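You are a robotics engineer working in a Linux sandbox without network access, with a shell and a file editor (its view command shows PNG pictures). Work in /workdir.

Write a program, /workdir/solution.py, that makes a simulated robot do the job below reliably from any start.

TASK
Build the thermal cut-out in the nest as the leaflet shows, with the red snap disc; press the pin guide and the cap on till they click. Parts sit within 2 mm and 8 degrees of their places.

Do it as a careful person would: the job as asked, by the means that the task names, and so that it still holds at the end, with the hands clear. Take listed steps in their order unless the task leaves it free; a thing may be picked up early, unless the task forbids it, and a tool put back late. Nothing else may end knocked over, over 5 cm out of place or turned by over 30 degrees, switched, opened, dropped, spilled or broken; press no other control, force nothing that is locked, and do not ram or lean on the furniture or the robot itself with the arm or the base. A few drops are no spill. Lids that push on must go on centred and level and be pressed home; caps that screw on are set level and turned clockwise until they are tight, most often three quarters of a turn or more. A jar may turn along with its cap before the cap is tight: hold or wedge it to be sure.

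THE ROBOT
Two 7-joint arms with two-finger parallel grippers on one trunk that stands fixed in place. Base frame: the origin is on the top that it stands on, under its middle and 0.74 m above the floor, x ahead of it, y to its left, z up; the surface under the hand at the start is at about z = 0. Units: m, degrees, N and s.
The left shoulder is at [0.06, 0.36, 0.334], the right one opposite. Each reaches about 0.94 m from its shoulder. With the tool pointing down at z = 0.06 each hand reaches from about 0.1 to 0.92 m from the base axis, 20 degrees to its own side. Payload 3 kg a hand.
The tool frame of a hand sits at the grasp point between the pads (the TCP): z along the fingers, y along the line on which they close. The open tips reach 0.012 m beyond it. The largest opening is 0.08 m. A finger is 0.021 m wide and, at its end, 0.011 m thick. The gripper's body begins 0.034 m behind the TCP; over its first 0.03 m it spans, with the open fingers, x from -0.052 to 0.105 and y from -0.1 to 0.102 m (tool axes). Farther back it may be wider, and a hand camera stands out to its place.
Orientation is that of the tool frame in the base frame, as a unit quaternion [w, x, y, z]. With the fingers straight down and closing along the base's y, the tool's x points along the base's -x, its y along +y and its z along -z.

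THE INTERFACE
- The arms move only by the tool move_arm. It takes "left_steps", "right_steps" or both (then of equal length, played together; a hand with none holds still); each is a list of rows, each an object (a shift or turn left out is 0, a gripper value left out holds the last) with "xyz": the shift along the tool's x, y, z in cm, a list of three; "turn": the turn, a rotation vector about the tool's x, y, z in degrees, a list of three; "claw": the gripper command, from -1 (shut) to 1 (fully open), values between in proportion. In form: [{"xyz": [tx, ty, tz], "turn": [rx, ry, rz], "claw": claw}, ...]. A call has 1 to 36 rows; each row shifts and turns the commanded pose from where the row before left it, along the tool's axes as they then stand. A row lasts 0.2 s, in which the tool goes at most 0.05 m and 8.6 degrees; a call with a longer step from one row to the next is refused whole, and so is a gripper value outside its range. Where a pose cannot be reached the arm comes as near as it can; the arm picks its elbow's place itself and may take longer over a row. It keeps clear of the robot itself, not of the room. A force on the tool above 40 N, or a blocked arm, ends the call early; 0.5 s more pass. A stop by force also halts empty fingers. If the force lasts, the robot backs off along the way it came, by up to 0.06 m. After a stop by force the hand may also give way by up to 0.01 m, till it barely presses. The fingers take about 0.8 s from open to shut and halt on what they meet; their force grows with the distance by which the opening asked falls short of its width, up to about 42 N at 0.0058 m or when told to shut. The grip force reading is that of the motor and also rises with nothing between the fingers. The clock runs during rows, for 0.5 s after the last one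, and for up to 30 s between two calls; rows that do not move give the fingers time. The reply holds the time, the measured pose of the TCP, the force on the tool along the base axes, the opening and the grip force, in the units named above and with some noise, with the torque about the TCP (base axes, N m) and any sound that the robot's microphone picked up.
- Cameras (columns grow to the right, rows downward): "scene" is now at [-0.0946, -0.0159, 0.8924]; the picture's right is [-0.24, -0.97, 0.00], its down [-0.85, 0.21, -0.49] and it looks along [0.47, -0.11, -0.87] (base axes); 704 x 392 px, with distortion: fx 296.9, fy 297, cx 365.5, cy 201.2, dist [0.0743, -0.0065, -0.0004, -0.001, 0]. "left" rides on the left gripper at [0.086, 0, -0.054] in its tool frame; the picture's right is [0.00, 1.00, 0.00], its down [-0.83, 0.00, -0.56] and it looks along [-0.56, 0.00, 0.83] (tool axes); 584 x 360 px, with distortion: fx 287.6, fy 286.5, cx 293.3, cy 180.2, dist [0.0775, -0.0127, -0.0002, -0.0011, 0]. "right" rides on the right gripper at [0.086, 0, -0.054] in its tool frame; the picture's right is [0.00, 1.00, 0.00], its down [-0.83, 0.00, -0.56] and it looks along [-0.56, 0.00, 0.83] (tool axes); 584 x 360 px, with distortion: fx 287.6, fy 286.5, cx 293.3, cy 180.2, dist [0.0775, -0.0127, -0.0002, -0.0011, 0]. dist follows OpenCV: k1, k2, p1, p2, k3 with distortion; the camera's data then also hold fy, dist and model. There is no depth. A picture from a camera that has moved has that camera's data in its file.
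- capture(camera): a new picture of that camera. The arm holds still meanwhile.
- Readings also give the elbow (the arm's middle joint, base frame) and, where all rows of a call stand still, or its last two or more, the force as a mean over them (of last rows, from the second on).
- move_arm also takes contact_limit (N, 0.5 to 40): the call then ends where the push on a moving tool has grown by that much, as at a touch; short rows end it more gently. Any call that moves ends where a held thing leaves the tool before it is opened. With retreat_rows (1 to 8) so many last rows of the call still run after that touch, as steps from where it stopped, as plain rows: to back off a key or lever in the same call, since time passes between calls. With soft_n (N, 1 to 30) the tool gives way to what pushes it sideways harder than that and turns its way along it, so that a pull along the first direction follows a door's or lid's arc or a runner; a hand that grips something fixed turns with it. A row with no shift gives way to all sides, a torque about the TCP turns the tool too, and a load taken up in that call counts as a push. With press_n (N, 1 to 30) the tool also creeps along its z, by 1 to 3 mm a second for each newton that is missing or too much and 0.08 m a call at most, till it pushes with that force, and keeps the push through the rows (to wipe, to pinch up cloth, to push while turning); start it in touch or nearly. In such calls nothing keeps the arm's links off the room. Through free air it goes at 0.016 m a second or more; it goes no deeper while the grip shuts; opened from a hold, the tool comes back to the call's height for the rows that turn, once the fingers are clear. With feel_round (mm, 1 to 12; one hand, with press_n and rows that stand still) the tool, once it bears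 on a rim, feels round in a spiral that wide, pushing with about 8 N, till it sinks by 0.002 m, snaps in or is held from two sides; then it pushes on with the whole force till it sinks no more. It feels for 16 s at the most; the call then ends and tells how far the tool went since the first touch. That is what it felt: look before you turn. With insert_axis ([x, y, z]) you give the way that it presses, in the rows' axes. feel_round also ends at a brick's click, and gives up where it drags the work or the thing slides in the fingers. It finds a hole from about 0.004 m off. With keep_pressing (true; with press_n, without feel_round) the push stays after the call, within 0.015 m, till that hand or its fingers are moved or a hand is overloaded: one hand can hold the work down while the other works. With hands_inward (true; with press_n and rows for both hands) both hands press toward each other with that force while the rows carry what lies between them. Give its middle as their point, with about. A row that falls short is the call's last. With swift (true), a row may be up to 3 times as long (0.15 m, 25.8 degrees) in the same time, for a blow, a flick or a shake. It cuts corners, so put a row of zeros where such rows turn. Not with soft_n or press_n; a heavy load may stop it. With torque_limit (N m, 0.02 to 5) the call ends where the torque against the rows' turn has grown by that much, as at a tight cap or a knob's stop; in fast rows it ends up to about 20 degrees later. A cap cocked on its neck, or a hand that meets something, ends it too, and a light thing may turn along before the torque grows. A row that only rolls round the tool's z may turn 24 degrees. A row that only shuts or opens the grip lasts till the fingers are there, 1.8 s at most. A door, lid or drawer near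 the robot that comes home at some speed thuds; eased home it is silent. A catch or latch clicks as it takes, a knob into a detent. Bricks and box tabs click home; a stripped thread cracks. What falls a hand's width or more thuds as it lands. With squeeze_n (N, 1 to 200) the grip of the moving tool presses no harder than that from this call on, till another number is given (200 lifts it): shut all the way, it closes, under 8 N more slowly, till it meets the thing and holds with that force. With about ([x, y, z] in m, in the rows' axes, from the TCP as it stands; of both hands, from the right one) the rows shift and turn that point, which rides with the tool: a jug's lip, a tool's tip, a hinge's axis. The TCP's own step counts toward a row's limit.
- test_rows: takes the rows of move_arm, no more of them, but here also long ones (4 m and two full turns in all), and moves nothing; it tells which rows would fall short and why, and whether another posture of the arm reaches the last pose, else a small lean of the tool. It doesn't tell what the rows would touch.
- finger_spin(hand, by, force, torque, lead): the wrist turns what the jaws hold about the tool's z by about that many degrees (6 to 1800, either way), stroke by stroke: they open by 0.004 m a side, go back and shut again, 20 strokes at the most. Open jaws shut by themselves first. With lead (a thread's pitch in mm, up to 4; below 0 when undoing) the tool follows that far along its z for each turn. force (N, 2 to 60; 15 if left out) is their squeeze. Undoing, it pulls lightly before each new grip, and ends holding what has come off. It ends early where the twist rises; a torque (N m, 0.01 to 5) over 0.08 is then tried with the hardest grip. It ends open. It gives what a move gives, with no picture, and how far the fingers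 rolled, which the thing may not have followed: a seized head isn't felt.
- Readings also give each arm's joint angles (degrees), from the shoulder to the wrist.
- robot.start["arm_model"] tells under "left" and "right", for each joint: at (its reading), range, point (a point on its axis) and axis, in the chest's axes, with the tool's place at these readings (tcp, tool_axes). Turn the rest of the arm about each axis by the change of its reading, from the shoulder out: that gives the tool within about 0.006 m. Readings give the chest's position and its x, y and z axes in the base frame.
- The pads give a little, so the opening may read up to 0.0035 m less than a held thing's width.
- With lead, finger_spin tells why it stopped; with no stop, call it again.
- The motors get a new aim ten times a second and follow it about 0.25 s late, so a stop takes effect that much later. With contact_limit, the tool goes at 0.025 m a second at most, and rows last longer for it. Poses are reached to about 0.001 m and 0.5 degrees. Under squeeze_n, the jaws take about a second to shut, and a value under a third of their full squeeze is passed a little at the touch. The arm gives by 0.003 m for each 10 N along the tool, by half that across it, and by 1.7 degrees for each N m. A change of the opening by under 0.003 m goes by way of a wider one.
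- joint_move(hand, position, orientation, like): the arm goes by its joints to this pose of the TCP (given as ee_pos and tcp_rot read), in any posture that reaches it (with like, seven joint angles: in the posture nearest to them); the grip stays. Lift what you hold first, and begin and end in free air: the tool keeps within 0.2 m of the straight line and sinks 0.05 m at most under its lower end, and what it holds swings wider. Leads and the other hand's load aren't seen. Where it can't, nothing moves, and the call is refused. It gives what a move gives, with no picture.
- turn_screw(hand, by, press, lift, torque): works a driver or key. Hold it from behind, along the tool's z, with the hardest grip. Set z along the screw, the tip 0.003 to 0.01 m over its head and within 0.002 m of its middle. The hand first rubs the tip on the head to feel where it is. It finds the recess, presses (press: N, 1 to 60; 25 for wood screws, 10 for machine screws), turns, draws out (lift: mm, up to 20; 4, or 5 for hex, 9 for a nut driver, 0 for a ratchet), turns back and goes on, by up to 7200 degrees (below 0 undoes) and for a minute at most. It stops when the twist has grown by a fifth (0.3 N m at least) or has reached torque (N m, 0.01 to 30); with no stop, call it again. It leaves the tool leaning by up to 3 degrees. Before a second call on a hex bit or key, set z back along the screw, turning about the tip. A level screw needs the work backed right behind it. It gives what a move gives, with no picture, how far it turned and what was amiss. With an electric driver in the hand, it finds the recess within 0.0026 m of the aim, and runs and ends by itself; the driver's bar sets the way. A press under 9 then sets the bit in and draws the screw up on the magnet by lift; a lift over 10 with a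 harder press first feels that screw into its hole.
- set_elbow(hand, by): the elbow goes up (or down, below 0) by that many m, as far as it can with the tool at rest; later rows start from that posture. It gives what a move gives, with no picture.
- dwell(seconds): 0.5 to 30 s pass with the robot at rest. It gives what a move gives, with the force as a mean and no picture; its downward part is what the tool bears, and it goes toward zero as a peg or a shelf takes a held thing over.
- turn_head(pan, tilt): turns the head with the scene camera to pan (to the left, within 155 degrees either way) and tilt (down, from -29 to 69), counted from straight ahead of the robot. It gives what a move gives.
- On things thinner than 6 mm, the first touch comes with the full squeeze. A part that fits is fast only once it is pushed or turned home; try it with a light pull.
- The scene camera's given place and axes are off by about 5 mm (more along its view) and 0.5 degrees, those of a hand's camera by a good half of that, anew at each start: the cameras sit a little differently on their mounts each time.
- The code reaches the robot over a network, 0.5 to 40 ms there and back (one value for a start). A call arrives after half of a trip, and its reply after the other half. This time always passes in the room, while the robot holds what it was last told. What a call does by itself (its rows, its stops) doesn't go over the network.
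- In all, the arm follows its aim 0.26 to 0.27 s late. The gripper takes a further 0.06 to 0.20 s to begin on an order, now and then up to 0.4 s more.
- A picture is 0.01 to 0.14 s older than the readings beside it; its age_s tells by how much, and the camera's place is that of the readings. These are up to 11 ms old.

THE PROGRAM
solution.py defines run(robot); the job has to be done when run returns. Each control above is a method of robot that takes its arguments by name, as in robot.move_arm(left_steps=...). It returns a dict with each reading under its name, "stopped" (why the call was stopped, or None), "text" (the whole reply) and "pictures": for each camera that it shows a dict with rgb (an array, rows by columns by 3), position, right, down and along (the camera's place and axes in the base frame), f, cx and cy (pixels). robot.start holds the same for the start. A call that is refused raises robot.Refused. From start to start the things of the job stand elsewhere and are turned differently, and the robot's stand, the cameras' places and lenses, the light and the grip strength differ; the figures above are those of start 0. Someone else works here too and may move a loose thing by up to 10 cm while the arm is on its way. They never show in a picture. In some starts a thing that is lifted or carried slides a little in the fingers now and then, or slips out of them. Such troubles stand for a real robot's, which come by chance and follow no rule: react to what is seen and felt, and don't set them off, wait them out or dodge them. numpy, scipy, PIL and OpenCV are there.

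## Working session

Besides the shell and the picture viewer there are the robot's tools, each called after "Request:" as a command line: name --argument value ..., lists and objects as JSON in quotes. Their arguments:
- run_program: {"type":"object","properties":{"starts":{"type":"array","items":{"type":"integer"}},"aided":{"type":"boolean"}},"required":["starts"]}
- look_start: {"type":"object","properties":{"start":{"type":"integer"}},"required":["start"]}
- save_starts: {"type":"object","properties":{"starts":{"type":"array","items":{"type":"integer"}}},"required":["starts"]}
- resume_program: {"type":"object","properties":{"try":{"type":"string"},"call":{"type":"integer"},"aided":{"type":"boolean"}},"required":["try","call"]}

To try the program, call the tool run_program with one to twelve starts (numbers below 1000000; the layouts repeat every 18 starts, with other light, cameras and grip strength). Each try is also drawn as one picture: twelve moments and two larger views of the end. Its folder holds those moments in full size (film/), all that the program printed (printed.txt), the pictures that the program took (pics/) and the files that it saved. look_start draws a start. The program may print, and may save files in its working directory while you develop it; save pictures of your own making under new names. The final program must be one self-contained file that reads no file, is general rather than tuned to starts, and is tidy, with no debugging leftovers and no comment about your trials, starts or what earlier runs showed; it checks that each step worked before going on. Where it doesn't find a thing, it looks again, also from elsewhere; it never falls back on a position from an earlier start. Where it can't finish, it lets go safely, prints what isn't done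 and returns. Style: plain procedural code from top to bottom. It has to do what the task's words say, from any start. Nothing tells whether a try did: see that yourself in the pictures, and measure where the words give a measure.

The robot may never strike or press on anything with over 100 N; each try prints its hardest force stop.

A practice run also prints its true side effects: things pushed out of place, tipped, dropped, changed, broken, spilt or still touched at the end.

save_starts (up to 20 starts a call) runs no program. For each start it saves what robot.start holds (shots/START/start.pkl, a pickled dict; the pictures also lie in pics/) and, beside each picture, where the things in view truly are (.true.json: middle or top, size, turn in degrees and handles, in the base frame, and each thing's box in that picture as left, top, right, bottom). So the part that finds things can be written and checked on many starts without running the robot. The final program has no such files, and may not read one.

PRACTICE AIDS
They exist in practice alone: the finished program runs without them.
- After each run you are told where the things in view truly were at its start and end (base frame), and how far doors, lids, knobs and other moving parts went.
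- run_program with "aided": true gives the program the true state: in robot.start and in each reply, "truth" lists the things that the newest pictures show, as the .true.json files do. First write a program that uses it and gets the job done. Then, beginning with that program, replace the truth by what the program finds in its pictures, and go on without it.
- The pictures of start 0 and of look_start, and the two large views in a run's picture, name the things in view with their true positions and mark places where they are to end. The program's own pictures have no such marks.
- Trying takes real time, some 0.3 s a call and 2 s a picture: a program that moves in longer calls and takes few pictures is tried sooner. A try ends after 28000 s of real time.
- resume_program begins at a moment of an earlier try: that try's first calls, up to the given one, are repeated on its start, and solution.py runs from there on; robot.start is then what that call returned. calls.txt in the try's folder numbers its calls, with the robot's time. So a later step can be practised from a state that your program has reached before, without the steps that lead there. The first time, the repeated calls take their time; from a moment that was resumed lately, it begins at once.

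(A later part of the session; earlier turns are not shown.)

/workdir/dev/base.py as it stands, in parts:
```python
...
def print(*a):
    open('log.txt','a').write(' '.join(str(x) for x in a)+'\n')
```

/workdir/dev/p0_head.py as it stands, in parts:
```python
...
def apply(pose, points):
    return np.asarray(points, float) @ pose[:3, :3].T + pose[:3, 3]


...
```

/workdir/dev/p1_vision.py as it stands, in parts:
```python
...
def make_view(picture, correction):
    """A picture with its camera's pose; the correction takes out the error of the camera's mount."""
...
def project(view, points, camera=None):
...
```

```bash
cd /workdir; cat dev/p2_find.py dev/off.py dev/t2.py dev/base.py dev/e5.py
```

```text
# ---------------------------------------------------------------- finding things on the table

CELL = 2.0
GRID = np.stack(np.meshgrid(np.arange(-40, 640, CELL), np.arange(-520, 620, CELL), indexing='ij'), -1)
ARM_FEET = {'left': np.array([60.0, 360.0]), 'right': np.array([60.0, -360.0])}
LEAFLET_WIDTH, LEAFLET_HEIGHT, LEAFLET_LEAN = 420.0, 265.0, 0.36


def ring(radius, z, count=12):
    angle = np.arange(count) * 2 * np.pi / count
    return np.c_[radius * np.cos(angle), radius * np.sin(angle), np.full(count, float(z))]


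# Points on the upper faces where a part shows its own colour.
COLOUR_SPOTS = {
    'nest': [(x, y, 20.5) for x in (-45, 45) for y in (-25, 0, 25)],
    'body': [(x, y, 18) for x in (-10, 0, 10) for y in (-16.5, 16.5)],
    'terminal': [(-8.5, -3, 6), (-8.5, 0, 6), (-8.5, 3, 6), (-3, 0, 6), (4, -4, 12), (4, 4, 12), (10, -4, 12), (10, 4, 12)],
    'bridge': [(x, y, 2.9) for x in (-13, -10, 10, 13) for y in (-2, 2)],
    'guide': [(x, y, 8) for x in (-20, 20) for y in (-8, 8)] + list(ring(10, 8, 4)),
    'disc': ring(12.7, 8), 'spare disc': ring(12.7, 8), 'cap': ring(12, 11.7),
}


def tints(image):
    """Red over green, green over blue and brightness, each as a logarithm."""
    level = np.log(image + 8)
    return np.stack([level[..., 0] - level[..., 1], level[..., 1] - level[..., 2], level.mean(-1)], -1)


def has_colour(kind, tint):
    """Whether tints, taken relative to the table's, suit a kind of part."""
    red, yellow, light = np.moveaxis(tint, -1, 0)
    if kind == 'nest':
        return (red + yellow < -0.09) & (red + yellow > -0.5)
    if kind == 'body':
        return (light > 0.1) & (red + yellow > 0.07) & (red + yellow < 0.45)
    if kind == 'terminal':
        return (yellow > 0.2) & (red < 0.62 * yellow)
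    if kind == 'bridge':
        return (yellow > 0.2) & (red > 0.5 * yellow) & (red < 1.6 * yellow)
    if kind == 'disc':
        return (red > 0.35) & (yellow < 0.45 * red)
    if kind == 'spare disc':
        return (red < -0.1) & (yellow < -0.25)
    grey = (np.abs(red) < 0.15) & (np.abs(yellow) < 0.15)
    return grey & (light < -0.15 if kind == 'guide' else light > -0.25)


def flatten(view, z):
    """The picture laid onto the table's grid at a height, and the cells that it covers."""
    points = np.concatenate([GRID, np.full(GRID.shape[:2] + (1,), float(z))], -1)
    pixels = project(view, points)
    return sample(view['image'], pixels), in_picture(view, pixels, 1) & ~behind_fingers(view, points)


def table_tint(views):
    """The table's tints as one camera sees them."""
    cells = []
    for view in views:
        image, covered = flatten(view, 0)
        cells.append(tints(image[covered & (GRID[..., 0] < 420) & (np.abs(GRID[..., 1]) < 300)]))
    return np.median(np.vstack(cells), 0)


def find_leaflet(views):
    """Pose of the middle of the leaflet's front foot, the long bright step across the table; None if unseen."""
    steps = np.zeros(GRID.shape[:2], np.float32)
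    for view in views:
        image, covered = flatten(view, 0)
        light = cv2.blur(tints(image)[..., 2], (3, 3))
        step = np.roll(light, -3, 0) - np.roll(light, 3, 0)
        valid = np.roll(covered, -4, 0) & np.roll(covered, 4, 0) & (GRID[..., 0] > 300) & (GRID[..., 0] < 625)
        steps = np.maximum(steps, valid * np.clip(step / 0.3, 0, 1))
    steps = cv2.blur(steps.astype(np.float32), (1, 3))
    best = (0.55, None)
    for yaw in np.arange(-25, 25.1, 1.0):
        turned = apply(frame(yaw=yaw), np.dstack([GRID, 0 * steps]))[..., :2]
        cells = (turned - GRID[0, 0]) / CELL
        lines = cv2.remap(steps, *np.moveaxis(cells[..., ::-1].astype(np.float32), -1, 0), cv2.INTER_LINEAR)
        lines = cv2.blur(lines, (int(LEAFLET_WIDTH / CELL), 1), borderType=cv2.BORDER_CONSTANT)
        peak = np.unravel_index(lines.argmax(), lines.shape)
        if lines[peak] > best[0]:
            best = (lines[peak], frame([*turned[peak], 0], yaw))
    return best[1]


def covered_by_fixtures(view, leaflet, points):
    """Which points on the table lie behind the leaflet, an arm's foot or the mast, seen from the camera."""
    eye = view['camera'][:3, 3]
    result = np.zeros(points.shape[:-1], bool)
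    for (x, y), radius, height in [(foot, 72, 330) for foot in ARM_FEET.values()] + [((0, 0), 42, 110)]:
        for z in np.arange(0, min(height, eye[2] - 20), 30.0):
            crossing = points[..., :2] + (eye[:2] - points[..., :2]) * z / eye[2]
            result |= np.linalg.norm(crossing - (x, y), axis=-1) < radius
    if leaflet is not None:
        eye, local = apply(invert(leaflet), eye), apply(invert(leaflet), points)
        depth, eye_depth = local[..., 0] - LEAFLET_LEAN * local[..., 2], eye[0] - LEAFLET_LEAN * eye[2]
        share = np.clip(depth / np.maximum(depth - eye_depth, 1e-6), 0, 1)
        across = local[..., 1] + share * (eye[1] - local[..., 1])
        result |= (depth > -4) & (np.abs(across) < LEAFLET_WIDTH / 2 + 8)
    return result


def roundness(image, radius):
    """For each cell of a flattened picture, how clearly a circle of this radius lies around it."""
    level = np.log(image.mean(2) + 20)
    gx, gy = cv2.Sobel(level, cv2.CV_32F, 0, 1) / 8, cv2.Sobel(level, cv2.CV_32F, 1, 0) / 8
    total = np.zeros(level.shape, np.float32)
    for x, y, _ in ring(1.0, 0, 32):
        strength = np.maximum(np.abs(gx * x + gy * y) - np.abs(gy * x - gx * y), 0)
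        shift = -int(round(x * radius / CELL)), -int(round(y * radius / CELL))
        total += np.roll(strength / (strength + 0.03), shift, (0, 1))
    return total / 32


def likely_places(view, kind, image, allowed):
    """Places on the table where the colours, or the round outline, suggest a part of this kind."""
    tint = tints(image) - view['table']
    if kind == 'guide':
        tint[..., 2] = np.log((image.mean(2) + 8) / (cv2.medianBlur(image.mean(2).astype(np.uint8), 45) + 8.0))
    mask = has_colour(kind, tint).astype(np.float32)
    size = {'nest': 80, 'body': 40, 'guide': 40, 'cap': 30, 'disc': 28, 'spare disc': 28}.get(kind, 20)
    inner = cv2.GaussianBlur(mask, (0, 0), 0.35 * size / CELL)
    if kind == 'cap':
        merit = (roundness(image, 20.4) - 0.2) * (inner > 0.7)
    else:
        merit = inner - cv2.GaussianBlur(mask, (0, 0), size / CELL)
    width = int(size / CELL) | 1
    peaks = allowed & (merit > 0.1) & (merit >= cv2.dilate(merit, np.ones((width, width))))
    if kind in ('terminal', 'bridge'):
        warm = (tint[..., 0] + tint[..., 1] > 0.35).astype(np.float32)
        peaks &= cv2.blur(warm, (21, 21)) < 0.4
    return GRID[peaks][np.argsort(-merit[peaks])][:6 if kind in ('terminal', 'bridge') else 3]


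def colour_score(view, kind, pose):
    """The share of a part's visible colour spots that have its colour."""
    spots = apply(pose, COLOUR_SPOTS[kind])
    pixels = project(view, spots)
    seen = in_picture(view, pixels, 1) & ~behind_fingers(view, spots)
    seen &= ~hidden(view, spots + pose[:3, 2] * 0.3, [(SHAPES[kind], pose)] + view['blockers'])
    colours = sample(view['image'], pixels[None])[0][seen]
    fits = has_colour(kind, tints(colours) - view['table'])
    if kind in ('terminal', 'bridge', 'body'):
        fits |= colours.max(1) > 235
    return float(fits.mean()) if seen.any() else 0.0


def alone_score(view, kind, pose):
    """The share of a line round the part's outline in the picture that shows bare table."""
    outline = cv2.convexHull(project(view, apply(pose, EDGES[kind][:, :3])).astype(np.float32))[:, 0]
    scale = millimetres_per_pixel(view, pose)
    corner = np.floor(outline.min(0) - 10 / scale - 4)
    mask = np.full(np.ceil(outline.max(0) + 10 / scale + 4 - corner).astype(int)[::-1], 1, np.uint8)
    cv2.fillConvexPoly(mask, np.rint(outline - corner).astype(np.int32), 0)
    distance = cv2.distanceTransform(mask, cv2.DIST_L2, 3)
    pixels = np.argwhere(np.abs(distance - 2 / scale - 1.5) < 0.6)[:, ::-1] + corner
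    tint = tints(sample(view['image'], pixels[None])[0]) - view['table']
    return float(np.mean((tint[:, 0] < 0.14) & (tint[:, 1] < 0.18)))


def plain_score(view, pose):
    """The share of the cap's face that is free of edges."""
    spots = apply(pose, np.vstack([ring(radius, 11.7, 3 * radius) for radius in (4, 8, 12, 15)]))
    edges = sample(edge_maps(view, 1).max(0), project(view, spots)[None])
    return float(np.mean(edges < 0.4))


def credibility(view, kind, pose, score):
    """The edge score of a part on the table, lessened where colours or surroundings don't suit it."""
    score *= min(1.0, 0.25 + colour_score(view, kind, pose)) * min(1.0, 0.15 + alone_score(view, kind, pose))
    return score * plain_score(view, pose) if kind == 'cap' else score


def find_parts(view, kinds, leaflet, near=None, reach=None):
    """The upright parts of these kinds that a picture shows on the table, as (kind, pose, score)."""
    image, covered = flatten(view, 9)
    allowed = cv2.erode(covered.astype(np.uint8), np.ones((11, 11))) > 0
    allowed &= ~covered_by_fixtures(view, leaflet, np.dstack([GRID, 0 * allowed]))
    if near is not None:
        allowed &= np.linalg.norm(GRID - near[:2, 3], axis=-1) < reach
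    found = []
    for kind in kinds:
        for place in likely_places(view, kind, image, allowed):
            pose, score = locate(view, kind, frame([*place, 0]), 22 if kind == 'nest' else 11, 180)
            whole = in_picture(view, project(view, apply(pose, EDGES[kind][:, :3]))).mean()
            score = credibility(view, kind, pose, score)
            if score > 0.3 and whole > 0.85:
                found.append((kind, pose, score))
    return found


def merge_sightings(sightings, views, leaflet):
    """One entry for each thing, the most credible first. Pictures that should show it and don't count against it."""
    things = []
    for kind, pose, score in sorted(sightings, key=lambda s: -s[2]):
        same = [t for t in things if t['kind'] == kind and apart(t['pose'], pose) < 14]
        if same:
            same[0]['scores'].append(score)
        else:
            things.append({'kind': kind, 'pose': pose, 'scores': [score]})
    for thing in things:
        around = apply(thing['pose'], ring(60 if thing['kind'] == 'nest' else 25, 9))
        chances = sum(bool((in_picture(view, project(view, around)) & ~behind_fingers(view, around)
                            & ~covered_by_fixtures(view, leaflet, around)).all()) for view in views)
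        thing['credit'] = (sum(thing['scores']) + 0.4) / (max(chances, len(thing['scores'])) + 1)
    return sorted(things, key=lambda t: -t['credit'])


def find_clutter(views, leaflet, things):
    """Table cells that hold coloured things which are no parts of this job."""
    coloured, plain = np.zeros((2,) + GRID.shape[:2], bool)
    for view in views:
        image, covered = flatten(view, 10)
        covered &= ~covered_by_fixtures(view, leaflet, np.dstack([GRID, 0 * covered]))
        tint = tints(image) - view['table']
        strong = cv2.morphologyEx((tint[..., 0] + tint[..., 1] > 0.4).astype(np.uint8), cv2.MORPH_OPEN, np.ones((3, 3)))
        coloured |= covered & (strong > 0)
        plain |= covered & (cv2.dilate(strong, np.ones((9, 9))) == 0)
    cells = GRID[::2, ::2][(coloured & ~plain)[::2, ::2]]
    for thing in things:
        radius = np.linalg.norm(EDGES[thing['kind']][:, :2], axis=1).max()
        cells = cells[np.linalg.norm(cells - thing['pose'][:2, 3], axis=1) > radius + 16]
    return cells

import pickle,glob,json,sys,time,os
for f in ('p0_head','p1_vision','p2_find'):
    if os.path.exists(f'/workdir/dev/{f}.py'): exec(compile(open(f'/workdir/dev/{f}.py').read(),f,'exec'))
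np.set_printoptions(precision=2,suppress=True,linewidth=170)
NAMES={'ceramic body':'body','terminal block':'terminal','contact bridge':'bridge','red snap disc':'disc','blue snap disc':'spare disc','pin guide':'guide','sensing cap':'cap'}
def fingers(opening):
    g=opening/2
    return [(np.array([-11.5,min(s*a,s*b),z0]),np.array([11.5,max(s*a,s*b),z1])) for s in(-1,1) for a,b,z0,z1 in((g-.5,g+12,-10,13),(g+2,g+26,-36,-10))]
def load_survey(s):
    views=[];truth={}
    for n in ('left0','left1','right0','right1'):
        p=pickle.load(open(glob.glob(f'/workdir/runs/00[67]_start{s}/sv_{n}.pkl')[0],'rb'))
        v=make_view(p,np.zeros(6));T=np.eye(4);T[:3,:3]=p['R'];T[:3,3]=p['tcp']*1000;v['tool']=T;v['fingers']=fingers(0);v['name']=n;v['hand']=n[:-1];views.append(v)
        for t in p['truth']: truth[(t['name'],round(t['centre'][0],2),round(t['centre'][1],2))]=t
    for t in json.load(open(f'/workdir/shots/{s%18}/pics/000_scene.true.json'))['things']:
        if not any(k[0]==t['name'] and abs(k[1]-t['centre'][0])+abs(k[2]-t['centre'][1])<.03 for k in truth): truth[(t['name'],*t['centre'][:2])]=t
    parts=[(NAMES[t['name']],frame([t['centre'][0]*1000,t['centre'][1]*1000,0],t['yaw'])) for t in truth.values() if t['name'] in NAMES]
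    b=[p for k,p in parts if k=='spare disc'][0]
    parts.append(('nest',frame([b[0,3]-120,b[1,3]+40,0],-90)))
    return views,parts,list(truth.values())
exec(open('dev/off.py').read())
ims=[]
for s in map(int,sys.argv[1:]):
    t0=time.time()
    views,parts,truth=load_survey(s)
    for h in('left','right'):
        tt=table_tint([v for v in views if v['hand']==h])
        for v in views:
            if v['hand']==h: v['table']=tt
    lf=find_leaflet(views)
    tl=min([t for t in truth if t['name']=='leaflet'],key=lambda t:abs(t['centre'][1]));TL=frame([tl['centre'][0]*1000,tl['centre'][1]*1000,0],tl['yaw']+90)@frame([-96.5,0,0])
    sight=[f for v in views for f in find_parts(v,list(SHAPES),lf)]
    things=merge_sightings(sight,views,lf)
    good=[];out=[]
    for t in things:
        m=[p for k,p in parts if k==t['kind'] and apart(p,t['pose'])<12]
        if m:
            good.append(t);e=abs(wrap(difference(m[0],t['pose'])[5],PERIOD[t['kind']] or 1))
            if e>6 or t['credit']<.45: out.append(f"{t['kind']} c{t['credit']:.2f} yaw{e:.0f}")
        else: out.append(f"FALSE {t['kind']} c{t['credit']:.2f} {t['pose'][:2,3].round()}")
    for k,p in parts:
        if not any(t['kind']==k and apart(p,t['pose'])<12 for t in things): out.append(f'MISS {k} {p[:2,3]}')
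    cl=find_clutter(views,lf,good)
    print(s,'%.0fs'%(time.time()-t0),'leaf',None if lf is None else difference(TL,lf)[[0,1,5]].round(),'clutter',len(cl),cl[:,1].min() if len(cl) else None,out,flush=True)
import numpy as np, cv2, pickle
from scipy.spatial.transform import Rotation as Rot
np.set_printoptions(precision=4,suppress=True,linewidth=160)
S={}
def q2R(q): return Rot.from_quat([q[1],q[2],q[3],q[0]]).as_matrix()
def R2q(R):
    q=Rot.from_matrix(R).as_quat(); return [float(q[3]),float(q[0]),float(q[1]),float(q[2])]
def pose(h,r=None):
    r=r or S['last']
    return np.array(r[h+'_ee_pos'],float),q2R(r[h+'_tcp_rot'])
DOWN=np.diag([-1.,1,-1])
def Rz(a): return Rot.from_euler('z',a,degrees=True).as_matrix()
def Ry(a): return Rot.from_euler('y',a,degrees=True).as_matrix()
def Rx(a): return Rot.from_euler('x',a,degrees=True).as_matrix()
def rows_to(p0,R0,p1,R1,step=0.04,ang=8.0,claw=None):
    rv=Rot.from_matrix(R0.T@R1).as_rotvec()
    n=max(1,int(np.ceil(max(np.linalg.norm(p1-p0)/step,np.degrees(np.linalg.norm(rv))/ang))))
    rows=[];R=R0
    for i in range(n):
        row={'xyz':[float(v) for v in R.T@(p1-p0)/n*100],'turn':[float(v) for v in np.degrees(rv)/n]}
        if claw is not None: row['claw']=claw
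        rows.append(row); R=R@Rot.from_rotvec(rv/n).as_matrix()
    return rows
def call(fn,**k):
    r=getattr(S['robot'],fn)(**k)
    if 'left_ee_pos' in r: S['last']=r
    return r
def goto(h,p,R,step=0.04,claw=None,**k):
    p=np.array(p,float)
    p0,R0=pose(h)
    rows=rows_to(p0,R0,p,R,step,claw=claw)
    for i in range(0,len(rows),36):
        r=call('move_arm',**{h+'_steps':rows[i:i+36]},**k)
    p1,R1=pose(h)
    print('goto',h,p,'err mm',(p1-p)*1000,'deg',np.degrees(Rot.from_matrix(R1@R.T).as_rotvec()),'stop',r['stopped'],'t',r['time_s'],'q',r[h+'_joint angles'])
    return r
def snap(h,name=None):
    r=call('capture',camera=h)
    pic=r['pictures'][h]
    if name:
        pic=dict(pic); 
        if h!='scene': pic['tcp'],pic['R']=pose(h)
        pic['truth']=r.get('truth')
        pickle.dump(pic,open(name+'.pkl','wb'))
    return pic
def init(robot):
    S['robot']=robot;S['last']=robot.start
CAM=np.array([0.086,0,-0.054])
def print(*a):
    open('log.txt','a').write(' '.join(str(x) for x in a)+'\n')
def run(robot):
    init(robot)
    h='right'
    goto('left',[0.45,0.4,0.35],DOWN)
    goto(h,[0.3,-0.1,0.12],Rz(90)@DOWN); call('dwell',seconds=1)
    data=[]
    def step(tag,rows,**k):
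        r=call('move_arm',right_steps=rows,**k)
        p,R=pose(h); d=np.sum([x.get('xyz',[0,0,0]) for x in rows],0)*10
        data.append((tag,d,p*1000,np.degrees(Rot.from_matrix(R@(Rz(90)@DOWN).T).as_rotvec()),r['right_joint angles'],r['time_s']))
    step('0',[{}])
    for i in range(40): step('y.1',[{'xyz':[0,0.01,0]}])
    for i in range(25): step('-y.2',[{'xyz':[0,-0.02,0]}])
    for i in range(30): step('z.5',[{'xyz':[0,0,0.05]}])
    for i in range(15): step('x.2cl',[{'xyz':[0.02,0,0]}],contact_limit=5)
    for i in range(8): step('zz',[{'xyz':[0,0,-0.5]},{'xyz':[0,0,0.5]}])
    for i in range(8): step('z3',[{'xyz':[0,0,0.03]}]*10,contact_limit=5)
    for i in range(8): step('soft',[{'xyz':[0.02,0,0]}],soft_n=10)
    pickle.dump(data,open('data.pkl','wb'))
```

```bash
cd /workdir; python3 -c "
import pickle,numpy as np
np.set_printoptions(precision=2,suppress=True,linewidth=200)
d=pickle.load(open('runs/008_start0/data.pkl','rb'))
from scipy.spatial.transform import Rotation as R
M=R.from_euler('z',90,degrees=True).as_matrix()@np.diag([-1,1,-1.])
aim=np.array([300,-100,120.])
last=None
for tag,s,p,rv,q,t in d:
    aim=aim+M@s
    e=(p-aim).round(1)
    key=(tuple(p.round(1)),)
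    if tag in('zz','z3','soft','0') or last is None or np.abs(p-last).max()>0.15:
        print(tag,'aim',(aim-[300,-100,120]).round(1),'err',e,'rot',rv.round(2),np.array(q),round(t,1))
        last=p
"; cat runs/008_start0/log.txt
```

```text
0 aim [0. 0. 0.] err [-0.1 -1.1  1.4] rot [ 0.08 -0.08 -0.16] [ 34.4  -6.   13.9 164.8   4.   21.  -45.4] 7.6
y.1 aim [-0.4  0.   0. ] err [ 0.3 -1.   0.1] rot [-0.   -0.16 -0.16] [ 34.3  -5.8  13.9 164.8   3.8  20.8 -45.3] 10.6
y.1 aim [-0.5  0.   0. ] err [ 0.5 -1.   0.3] rot [ 0.08 -0.08 -0.16] [ 34.3  -5.8  13.9 164.8   3.9  20.8 -45.3] 11.3
y.1 aim [-0.7  0.   0. ] err [-0.4 -0.6  1.4] rot [ 0.08 -0.08 -0.16] [ 34.4  -6.1  14.  164.9   4.   21.  -45.2] 12.8
y.1 aim [-1.4  0.   0. ] err [ 0.4 -0.6  0.2] rot [ 0.08 -0.08 -0.16] [ 34.4  -5.9  14.  164.9   3.9  20.8 -45.2] 18.1
y.1 aim [-1.7  0.   0. ] err [ 0.  -0.6  0.5] rot [-0.   -0.16 -0.16] [ 34.5  -6.   14.  165.    4.   20.8 -45.1] 20.3
y.1 aim [-1.8  0.   0. ] err [ 0.3 -0.6  0.5] rot [ 0.08 -0.08 -0.16] [ 34.5  -6.   14.  164.9   4.   20.8 -45.2] 21.0
y.1 aim [-2.2  0.   0. ] err [-0.5 -0.6  0.5] rot [ 0.08 -0.08 -0.16] [ 34.5  -6.1  14.1 165.    4.1  20.8 -45. ] 24.0
y.1 aim [-3.1  0.   0. ] err [-0.1 -0.5  0.4] rot [ 0.08 -0.08 -0.16] [ 34.6  -6.1  14.1 165.1   4.1  20.8 -45. ] 30.7
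y.1 aim [-3.9  0.   0. ] err [-0.4 -0.1  0.4] rot [ 0.08 -0.08 -0.16] [ 34.7  -6.2  14.2 165.2   4.2  20.7 -44.9] 36.6
-y.2 aim [-3.6  0.   0. ] err [ 0.3 -0.5  0.4] rot [ 0.08 -0.08 -0.16] [ 34.6  -6.1  14.1 165.1   4.1  20.8 -45. ] 38.9
-y.2 aim [-2.4  0.   0. ] err [ 0.3 -0.7  0.4] rot [ 0.08 -0.08 -0.16] [ 34.5  -6.   14.  165.    4.   20.8 -45.1] 43.4
-y.2 aim [-1.4  0.   0. ] err [ 0.2 -0.8  0.3] rot [ 0.08 -0.08 -0.16] [ 34.4  -5.9  14.  164.9   4.   20.8 -45.2] 47.1
-y.2 aim [-0.2  0.   0. ] err [-0.1 -1.4  0.3] rot [ 0.08 -0.08 -0.16] [ 34.3  -5.8  13.9 164.8   3.9  20.8 -45.3] 51.5
-y.2 aim [0.4 0.  0. ] err [-0.4 -0.2  1.4] rot [ 0.08 -0.08 -0.16] [ 34.4  -6.   13.9 164.7   3.9  21.  -45.2] 53.8
-y.2 aim [0.8 0.  0. ] err [ 0.1 -0.4  1.3] rot [ 0.08 -0.08 -0.16] [ 34.3  -5.9  13.9 164.6   3.8  21.  -45.3] 55.3
z.5 aim [ 1.   0.  -0.5] err [-0.2 -0.5  0.6] rot [ 0.08 -0.08 -0.16] [ 34.2  -5.6  13.9 164.6   3.7  20.8 -45.2] 56.8
z.5 aim [ 1.   0.  -1.5] err [ 0.1 -0.6  0.4] rot [-0.   -0.16 -0.16] [ 34.2  -5.4  13.9 164.6   3.6  20.6 -45.1] 58.2
z.5 aim [ 1.   0.  -2.5] err [-0.1 -0.3  0.7] rot [ 0.08 -0.08 -0.16] [ 34.1  -5.2  13.9 164.6   3.5  20.3 -45.1] 59.7
z.5 aim [ 1.   0.  -3.5] err [ 0.1 -0.3  0.6] rot [ 0.08 -0.08 -0.16] [ 34.1  -4.9  13.9 164.6   3.4  20.1 -45. ] 61.2
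z.5 aim [ 1.   0.  -4.5] err [-0.2 -0.5  0.5] rot [ 0.08 -0.08 -0.16] [ 34.   -4.7  14.  164.6   3.3  19.9 -44.9] 62.7
z.5 aim [ 1.   0.  -5.5] err [-0.1 -0.4  0.7] rot [ 0.08 -0.08 -0.16] [ 34.   -4.5  14.  164.6   3.1  19.7 -44.8] 64.2
z.5 aim [ 1.   0.  -6.5] err [-0.1 -0.4  0.5] rot [ 0.08 -0.08 -0.16] [ 34.   -4.2  14.  164.6   3.   19.5 -44.7] 65.7
z.5 aim [ 1.  0. -7.] err [-0.1 -0.4  1.2] rot [ 0.08 -0.08 -0.16] [ 34.   -4.2  14.  164.6   3.   19.5 -44.7] 66.5
z.5 aim [ 1.   0.  -7.5] err [-0.1 -0.5  0.4] rot [ 0.08 -0.08 -0.16] [ 33.9  -4.   14.  164.6   2.9  19.2 -44.6] 67.2
z.5 aim [ 1.  0. -9.] err [-0.1 -0.5  0.9] rot [ 0.08 -0.08 -0.16] [ 33.9  -3.8  14.  164.5   2.7  19.  -44.5] 69.4
z.5 aim [  1.   0. -10.] err [ 0.  -0.3  1. ] rot [ 0.08 -0.08 -0.16] [ 33.8  -3.5  14.  164.5   2.6  18.8 -44.4] 70.9
z.5 aim [  1.    0.  -10.5] err [-0.2 -0.3  0.4] rot [-0.   -0.16 -0.16] [ 33.8  -3.3  14.  164.5   2.4  18.6 -44.3] 71.7
z.5 aim [  1.    0.  -11.5] err [ 0.  -0.3  0.3] rot [ 0.08 -0.08 -0.16] [ 33.7  -3.1  14.  164.5   2.3  18.4 -44.2] 73.2
z.5 aim [  1.    0.  -12.5] err [ 0.  -0.2  0.5] rot [ 0.08 -0.08 -0.16] [ 33.7  -2.8  14.  164.5   2.1  18.1 -44.1] 74.7
z.5 aim [  1.    0.  -13.5] err [-0.1 -0.7  0.4] rot [ 0.08 -0.08 -0.16] [ 33.6  -2.6  14.  164.5   1.9  17.9 -44. ] 76.1
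z.5 aim [  1.    0.  -14.5] err [ 0.  -0.3  0.3] rot [ 0.08 -0.08 -0.16] [ 33.6  -2.3  14.  164.5   1.8  17.7 -43.9] 77.6
x.2cl aim [  1.   -0.6 -15. ] err [-0.3 -0.8  0.6] rot [ 0.08 -0.08 -0.16] [ 33.6  -2.5  14.  164.6   1.9  17.6 -44. ] 80.6
x.2cl aim [  1.   -1.4 -15. ] err [ 0.5 -1.1  0.8] rot [ 0.08 -0.08 -0.16] [ 33.5  -2.5  13.9 164.7   1.9  17.6 -44.3] 83.6
x.2cl aim [  1.   -1.6 -15. ] err [ 0.  -0.2  0.8] rot [ 0.08 -0.08 -0.16] [ 33.5  -2.5  13.9 164.7   1.9  17.6 -44.1] 84.3
x.2cl aim [  1.  -2. -15.] err [-0.2 -0.9  0.7] rot [ 0.08 -0.08 -0.16] [ 33.5  -2.6  13.9 164.8   2.   17.6 -44.3] 85.8
x.2cl aim [  1.  -3. -15.] err [-0.4 -1.   0.6] rot [ 0.08 -0.08 -0.16] [ 33.5  -2.7  13.9 165.    2.1  17.5 -44.4] 89.5
zz aim [  1.  -3. -15.] err [-0.4 -1.   0.8] rot [ 0.08 -0.08 -0.16] [ 33.5  -2.7  13.9 165.    2.1  17.6 -44.4] 90.5
zz aim [  1.  -3. -15.] err [-0.3  0.   0.9] rot [ 0.08 -0.08 -0.16] [ 33.5  -2.6  13.9 164.8   2.   17.6 -44.3] 91.4
zz aim [  1.  -3. -15.] err [-0.3  0.   0.8] rot [ 0.08 -0.08 -0.16] [ 33.5  -2.6  14.  164.8   2.   17.6 -44.3] 92.4
zz aim [  1.  -3. -15.] err [ 0.4 -0.8  0.9] rot [ 0.08 -0.08 -0.16] [ 33.4  -2.7  13.9 164.9   2.   17.6 -44.5] 93.3
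zz aim [  1.  -3. -15.] err [ 0.4 -0.6  0.7] rot [ 0.08 -0.08 -0.16] [ 33.3  -2.6  13.9 164.8   2.   17.6 -44.4] 94.3
zz aim [  1.  -3. -15.] err [ 0.2 -0.8  0.6] rot [ 0.08 -0.08 -0.16] [ 33.3  -2.6  14.  164.9   2.   17.5 -44.4] 95.2
zz aim [  1.  -3. -15.] err [ 0.2 -0.8  0.8] rot [ 0.08 -0.08 -0.16] [ 33.3  -2.7  14.  164.9   2.   17.6 -44.4] 96.2
zz aim [  1.  -3. -15.] err [ 0.2 -0.8  1. ] rot [ 0.08 -0.08 -0.16] [ 33.3  -2.7  14.  164.9   2.1  17.6 -44.5] 97.1
z3 aim [  1.  -3. -18.] err [ 0.  -1.   0.7] rot [ 0.08 -0.08 -0.16] [ 33.1  -2.   14.  164.9   1.6  16.9 -44.1] 99.7
z3 aim [  1.  -3. -21.] err [ 0.2 -0.9  0.8] rot [ 0.08 -0.08 -0.16] [ 33.   -1.2  14.  164.8   1.   16.3 -43.7] 102.2
z3 aim [  1.  -3. -24.] err [ 0.3 -0.9  0.4] rot [ 0.08 -0.08 -0.16] [ 32.9  -0.5  14.  164.7   0.3  15.6 -43.3] 104.7
z3 aim [  1.  -3. -27.] err [ 0.2 -0.7  1.5] rot [ 0.08 -0.08 -0.16] [ 32.8   0.   13.9 164.7  -0.1  15.2 -43. ] 107.3
z3 aim [  1.  -3. -30.] err [ 0.  -0.7  1.1] rot [ 0.08 -0.08 -0.16] [ 32.7   0.9  13.8 164.6  -0.9  14.4 -42.4] 109.8
z3 aim [  1.  -3. -33.] err [ 0.  -0.7  0.8] rot [ 0.08 -0.08 -0.16] [ 32.7   1.6  13.7 164.5  -1.7  13.8 -41.8] 112.4
z3 aim [  1.  -3. -36.] err [-0.1 -0.7  0.9] rot [ 0.08 -0.08 -0.16] [ 32.6   2.4  13.5 164.4  -2.5  13.1 -41.2] 114.9
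z3 aim [  1.  -3. -39.] err [ 0.2 -0.8  0.7] rot [ 0.08 -0.08 -0.16] [ 32.6   3.1  13.2 164.3  -3.4  12.5 -40.6] 117.5
soft aim [  1.   -3.2 -39. ] err [ 0.2 -0.7  0.8] rot [ 0.08 -0.08 -0.16] [ 32.6   3.1  13.2 164.3  -3.4  12.5 -40.6] 118.2
soft aim [  1.   -3.4 -39. ] err [ 0.1 -0.5  0.7] rot [ 0.08 -0.08 -0.16] [ 32.6   3.1  13.2 164.3  -3.4  12.5 -40.6] 119.0
soft aim [  1.   -3.6 -39. ] err [ 0.1 -0.3  0.7] rot [ 0.08 -0.08 -0.16] [ 32.6   3.1  13.2 164.3  -3.4  12.5 -40.6] 119.7
soft aim [  1.   -3.8 -39. ] err [-0.2 -0.8  0.6] rot [ 0.08 -0.08 -0.16] [ 32.6   3.   13.2 164.5  -3.3  12.4 -40.8] 120.4
soft aim [  1.  -4. -39.] err [-0.2 -0.5  0.6] rot [ 0.08 -0.08 -0.16] [ 32.6   3.   13.2 164.5  -3.3  12.5 -40.8] 121.2
soft aim [  1.   -4.2 -39. ] err [-0.2 -0.3  0.6] rot [ 0.08 -0.08 -0.16] [ 32.6   3.   13.2 164.5  -3.3  12.5 -40.8] 121.9
soft aim [  1.   -4.4 -39. ] err [-0.2 -0.1  0.6] rot [ 0.08 -0.08 -0.16] [ 32.6   3.   13.2 164.5  -3.3  12.5 -40.8] 122.7
soft aim [  1.   -4.6 -39. ] err [-0.2  0.1  0.6] rot [ 0.08 -0.08 -0.16] [ 32.6   3.   13.2 164.5  -3.3  12.5 -40.8] 123.4
goto left [0.45 0.4  0.35] err mm [ 0.5 -0.4 -0.5] deg [-0.2292 -0.1146  0.    ] stop None t 2.4 q [7.7, -28.9, -12.3, 144.3, -6.4, 64.1, -0.4]
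goto right [ 0.3  -0.1   0.12] err mm [ 0.2 -0.6  1.9] deg [-0.081  -0.2431  0.    ] stop None t 5.3 q [34.3, -6.1, 14.0, 164.7, 3.6, 21.2, -45.2]
```

```bash
cd /workdir; ls runs/004_start0 runs/004_start0/film runs/004_start0/pics | head -80; python3 -c "
import pickle
s=pickle.load(open('shots/0/start.pkl','rb'))
print(s.keys()); 
for j in s['arm_model']['right']['joints'] if 'joints' in s['arm_model']['right'] else [s['arm_model']['right']]: print(j)
"
```

```text
runs/004_start0:
body_-17_a.pkl
body_-17_side.pkl
body_-17_top.pkl
body_118_a.pkl
body_28_a.pkl
body_73_a.pkl
body_73_side.pkl
bridge_53_a.pkl
bridge_8_a.pkl
bridge_8_top.pkl
bridge_98_a.pkl
calls.txt
cap_0_a.pkl
cap_0_top.pkl
film
film.png
guide_-6_a.pkl
guide_-6_top.pkl
guide_39_a.pkl
nest_0_a.pkl
nest_0_top.pkl
nest_90_a.pkl
pics
printed.txt
red_0_a.pkl
red_0_top.pkl
solution.py
term_-32_a.pkl
term_-32_top.pkl
term_13_a.pkl
term_58_a.pkl

runs/004_start0/film:
00_0s.png
01_12s.png
02_21s.png
03_34s.png
04_39s.png
05_49s.png
06_56s.png
07_67s.png
08_73s.png
09_85s.png
10_91s.png
11_98s.png

runs/004_start0/pics:
000_left.json
000_left.png
000_right.json
000_right.png
000_scene.json
000_scene.png
006_right.json
006_right.png
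009_right.json
009_right.png
013_right.json
013_right.png
016_right.json
016_right.png
021_right.json
021_right.png
024_right.json
024_right.png
028_right.json
028_right.png
033_right.json
033_right.png
037_right.json
037_right.png
040_right.json
040_right.png
045_right.json
045_right.png
049_right.json
049_right.png
052_right.json
052_right.png
dict_keys(['stopped', 'text', 'time_s', 'left_ee_pos', 'left_tcp_rot', 'left_wrist_force', 'left_ft_torque', 'left_opening', 'left_grip_force', 'left_joint angles', 'left_elbow', 'right_ee_pos', 'right_tcp_rot', 'right_wrist_force', 'right_ft_torque', 'right_opening', 'right_grip_force', 'right_joint angles', 'right_elbow', 'chest position', 'chest axes', 'head pan, tilt', 'pictures', 'arm_model'])
{'at': [0.89, -18.03, 1.36, 147.03, 0.54, 51.0, 1.83], 'range': [[-164.0, 164.0], [-99.0, 99.0], [-164.0, 164.0], [6.0, 174.0], [-164.0, 164.0], [-33.0, 179.0], [-209.0, 119.0]], 'point': [[0.06, -0.36, 0.0], [0.06, -0.36, 0.0], [-0.0378, -0.3615, 0.3005], [0.0406, -0.3583, 0.326], [0.3907, -0.3463, 0.1485], [0.3907, -0.3463, 0.1485], [0.4787, -0.3434, 0.0415]], 'axis': [[0.0, 0.0, 1.0], [-0.0156, 0.9999, 0.0], [-0.3095, -0.0048, 0.9509], [-0.0382, 0.9992, -0.0073], [0.7767, 0.025, -0.6294], [-0.0322, 0.9995, 0.0], [-0.0001, 0.0, -1.0]], 'slides': [False, False, False, False, False, False, False], 'tcp': [0.4786, -0.3434, -0.0585], 'tool_axes': [[-1.0, -0.0004, 0.0001], [-0.0004, 1.0, 0.0], [-0.0001, 0.0, -1.0]]}
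```

View /workdir/runs/004_start0/film.png

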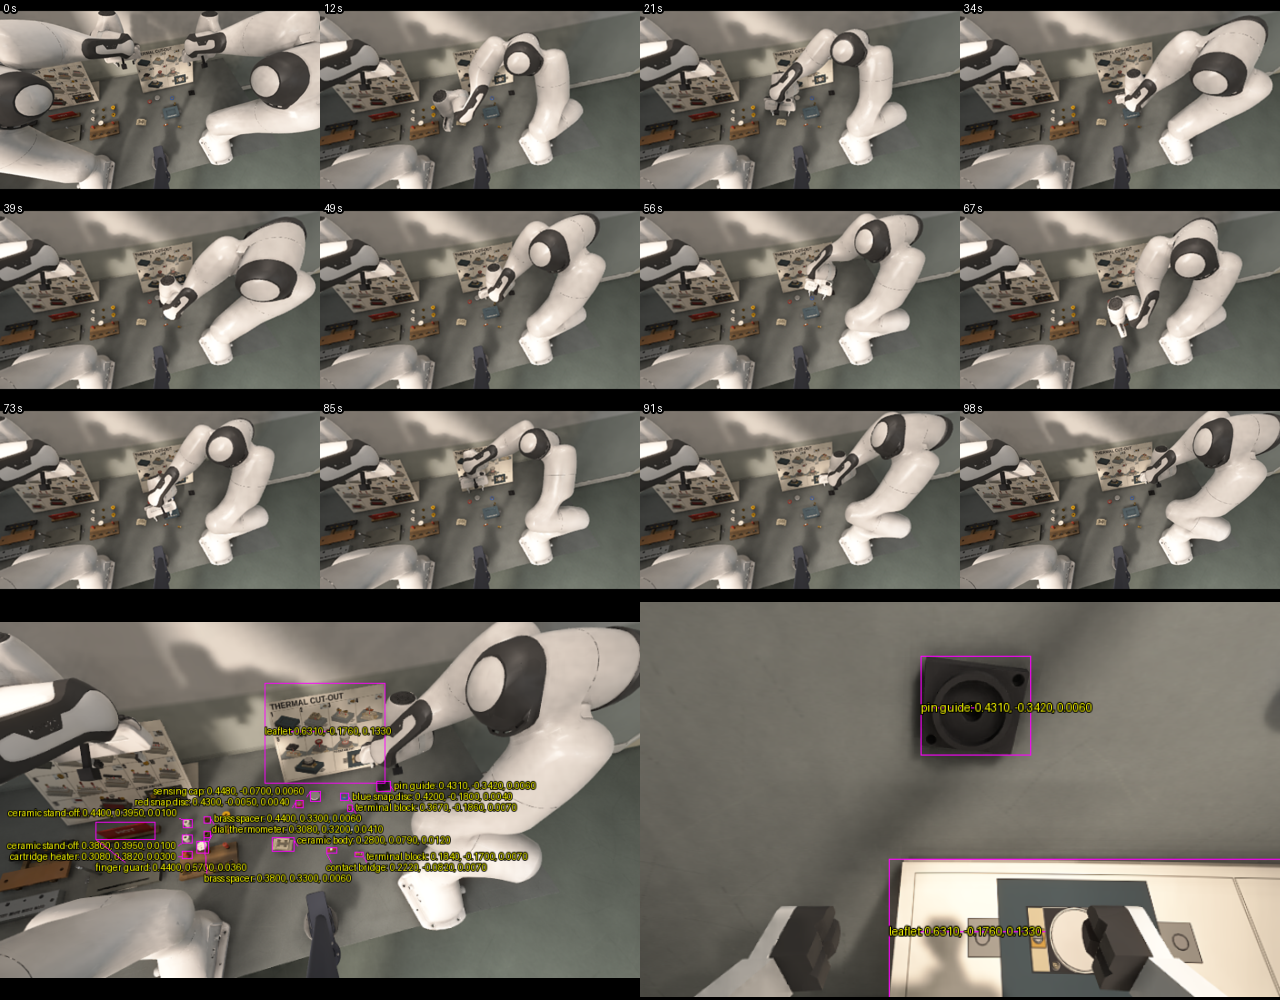

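```bash
cd /workdir; cat > dev/t4.py <<'E'
exec(open('dev/off.py').read())
p=pickle.load(open('runs/004_start0/term_-32_a.pkl','rb'))
v=make_view(p,np.array([-.2,-3.1,-.8,.19,.17,.1]));T=np.eye(4);T[:3,:3]=p['R'];T[:3,3]=p['tcp']*1000
im=cv2.resize(p['rgb'],None,fx=2,fy=2,interpolation=cv2.INTER_CUBIC)
g=40
for s in(-1,1):
  for z in (12,6,0,-6,-12,-18,-24,-30):
    for y in (0,11,15,20,25):
        q=project(v,apply(T,[[10.5,s*(g+y),z]]))[0]*2+.5
        cv2.circle(im,tuple(np.rint(q).astype(int)),2,(255,0,0) if z else (0,255,0),-1)
cv2.imwrite('m1.png',im[...,::-1])
E
python3 dev/t4.py
```

```text
(no output)
```

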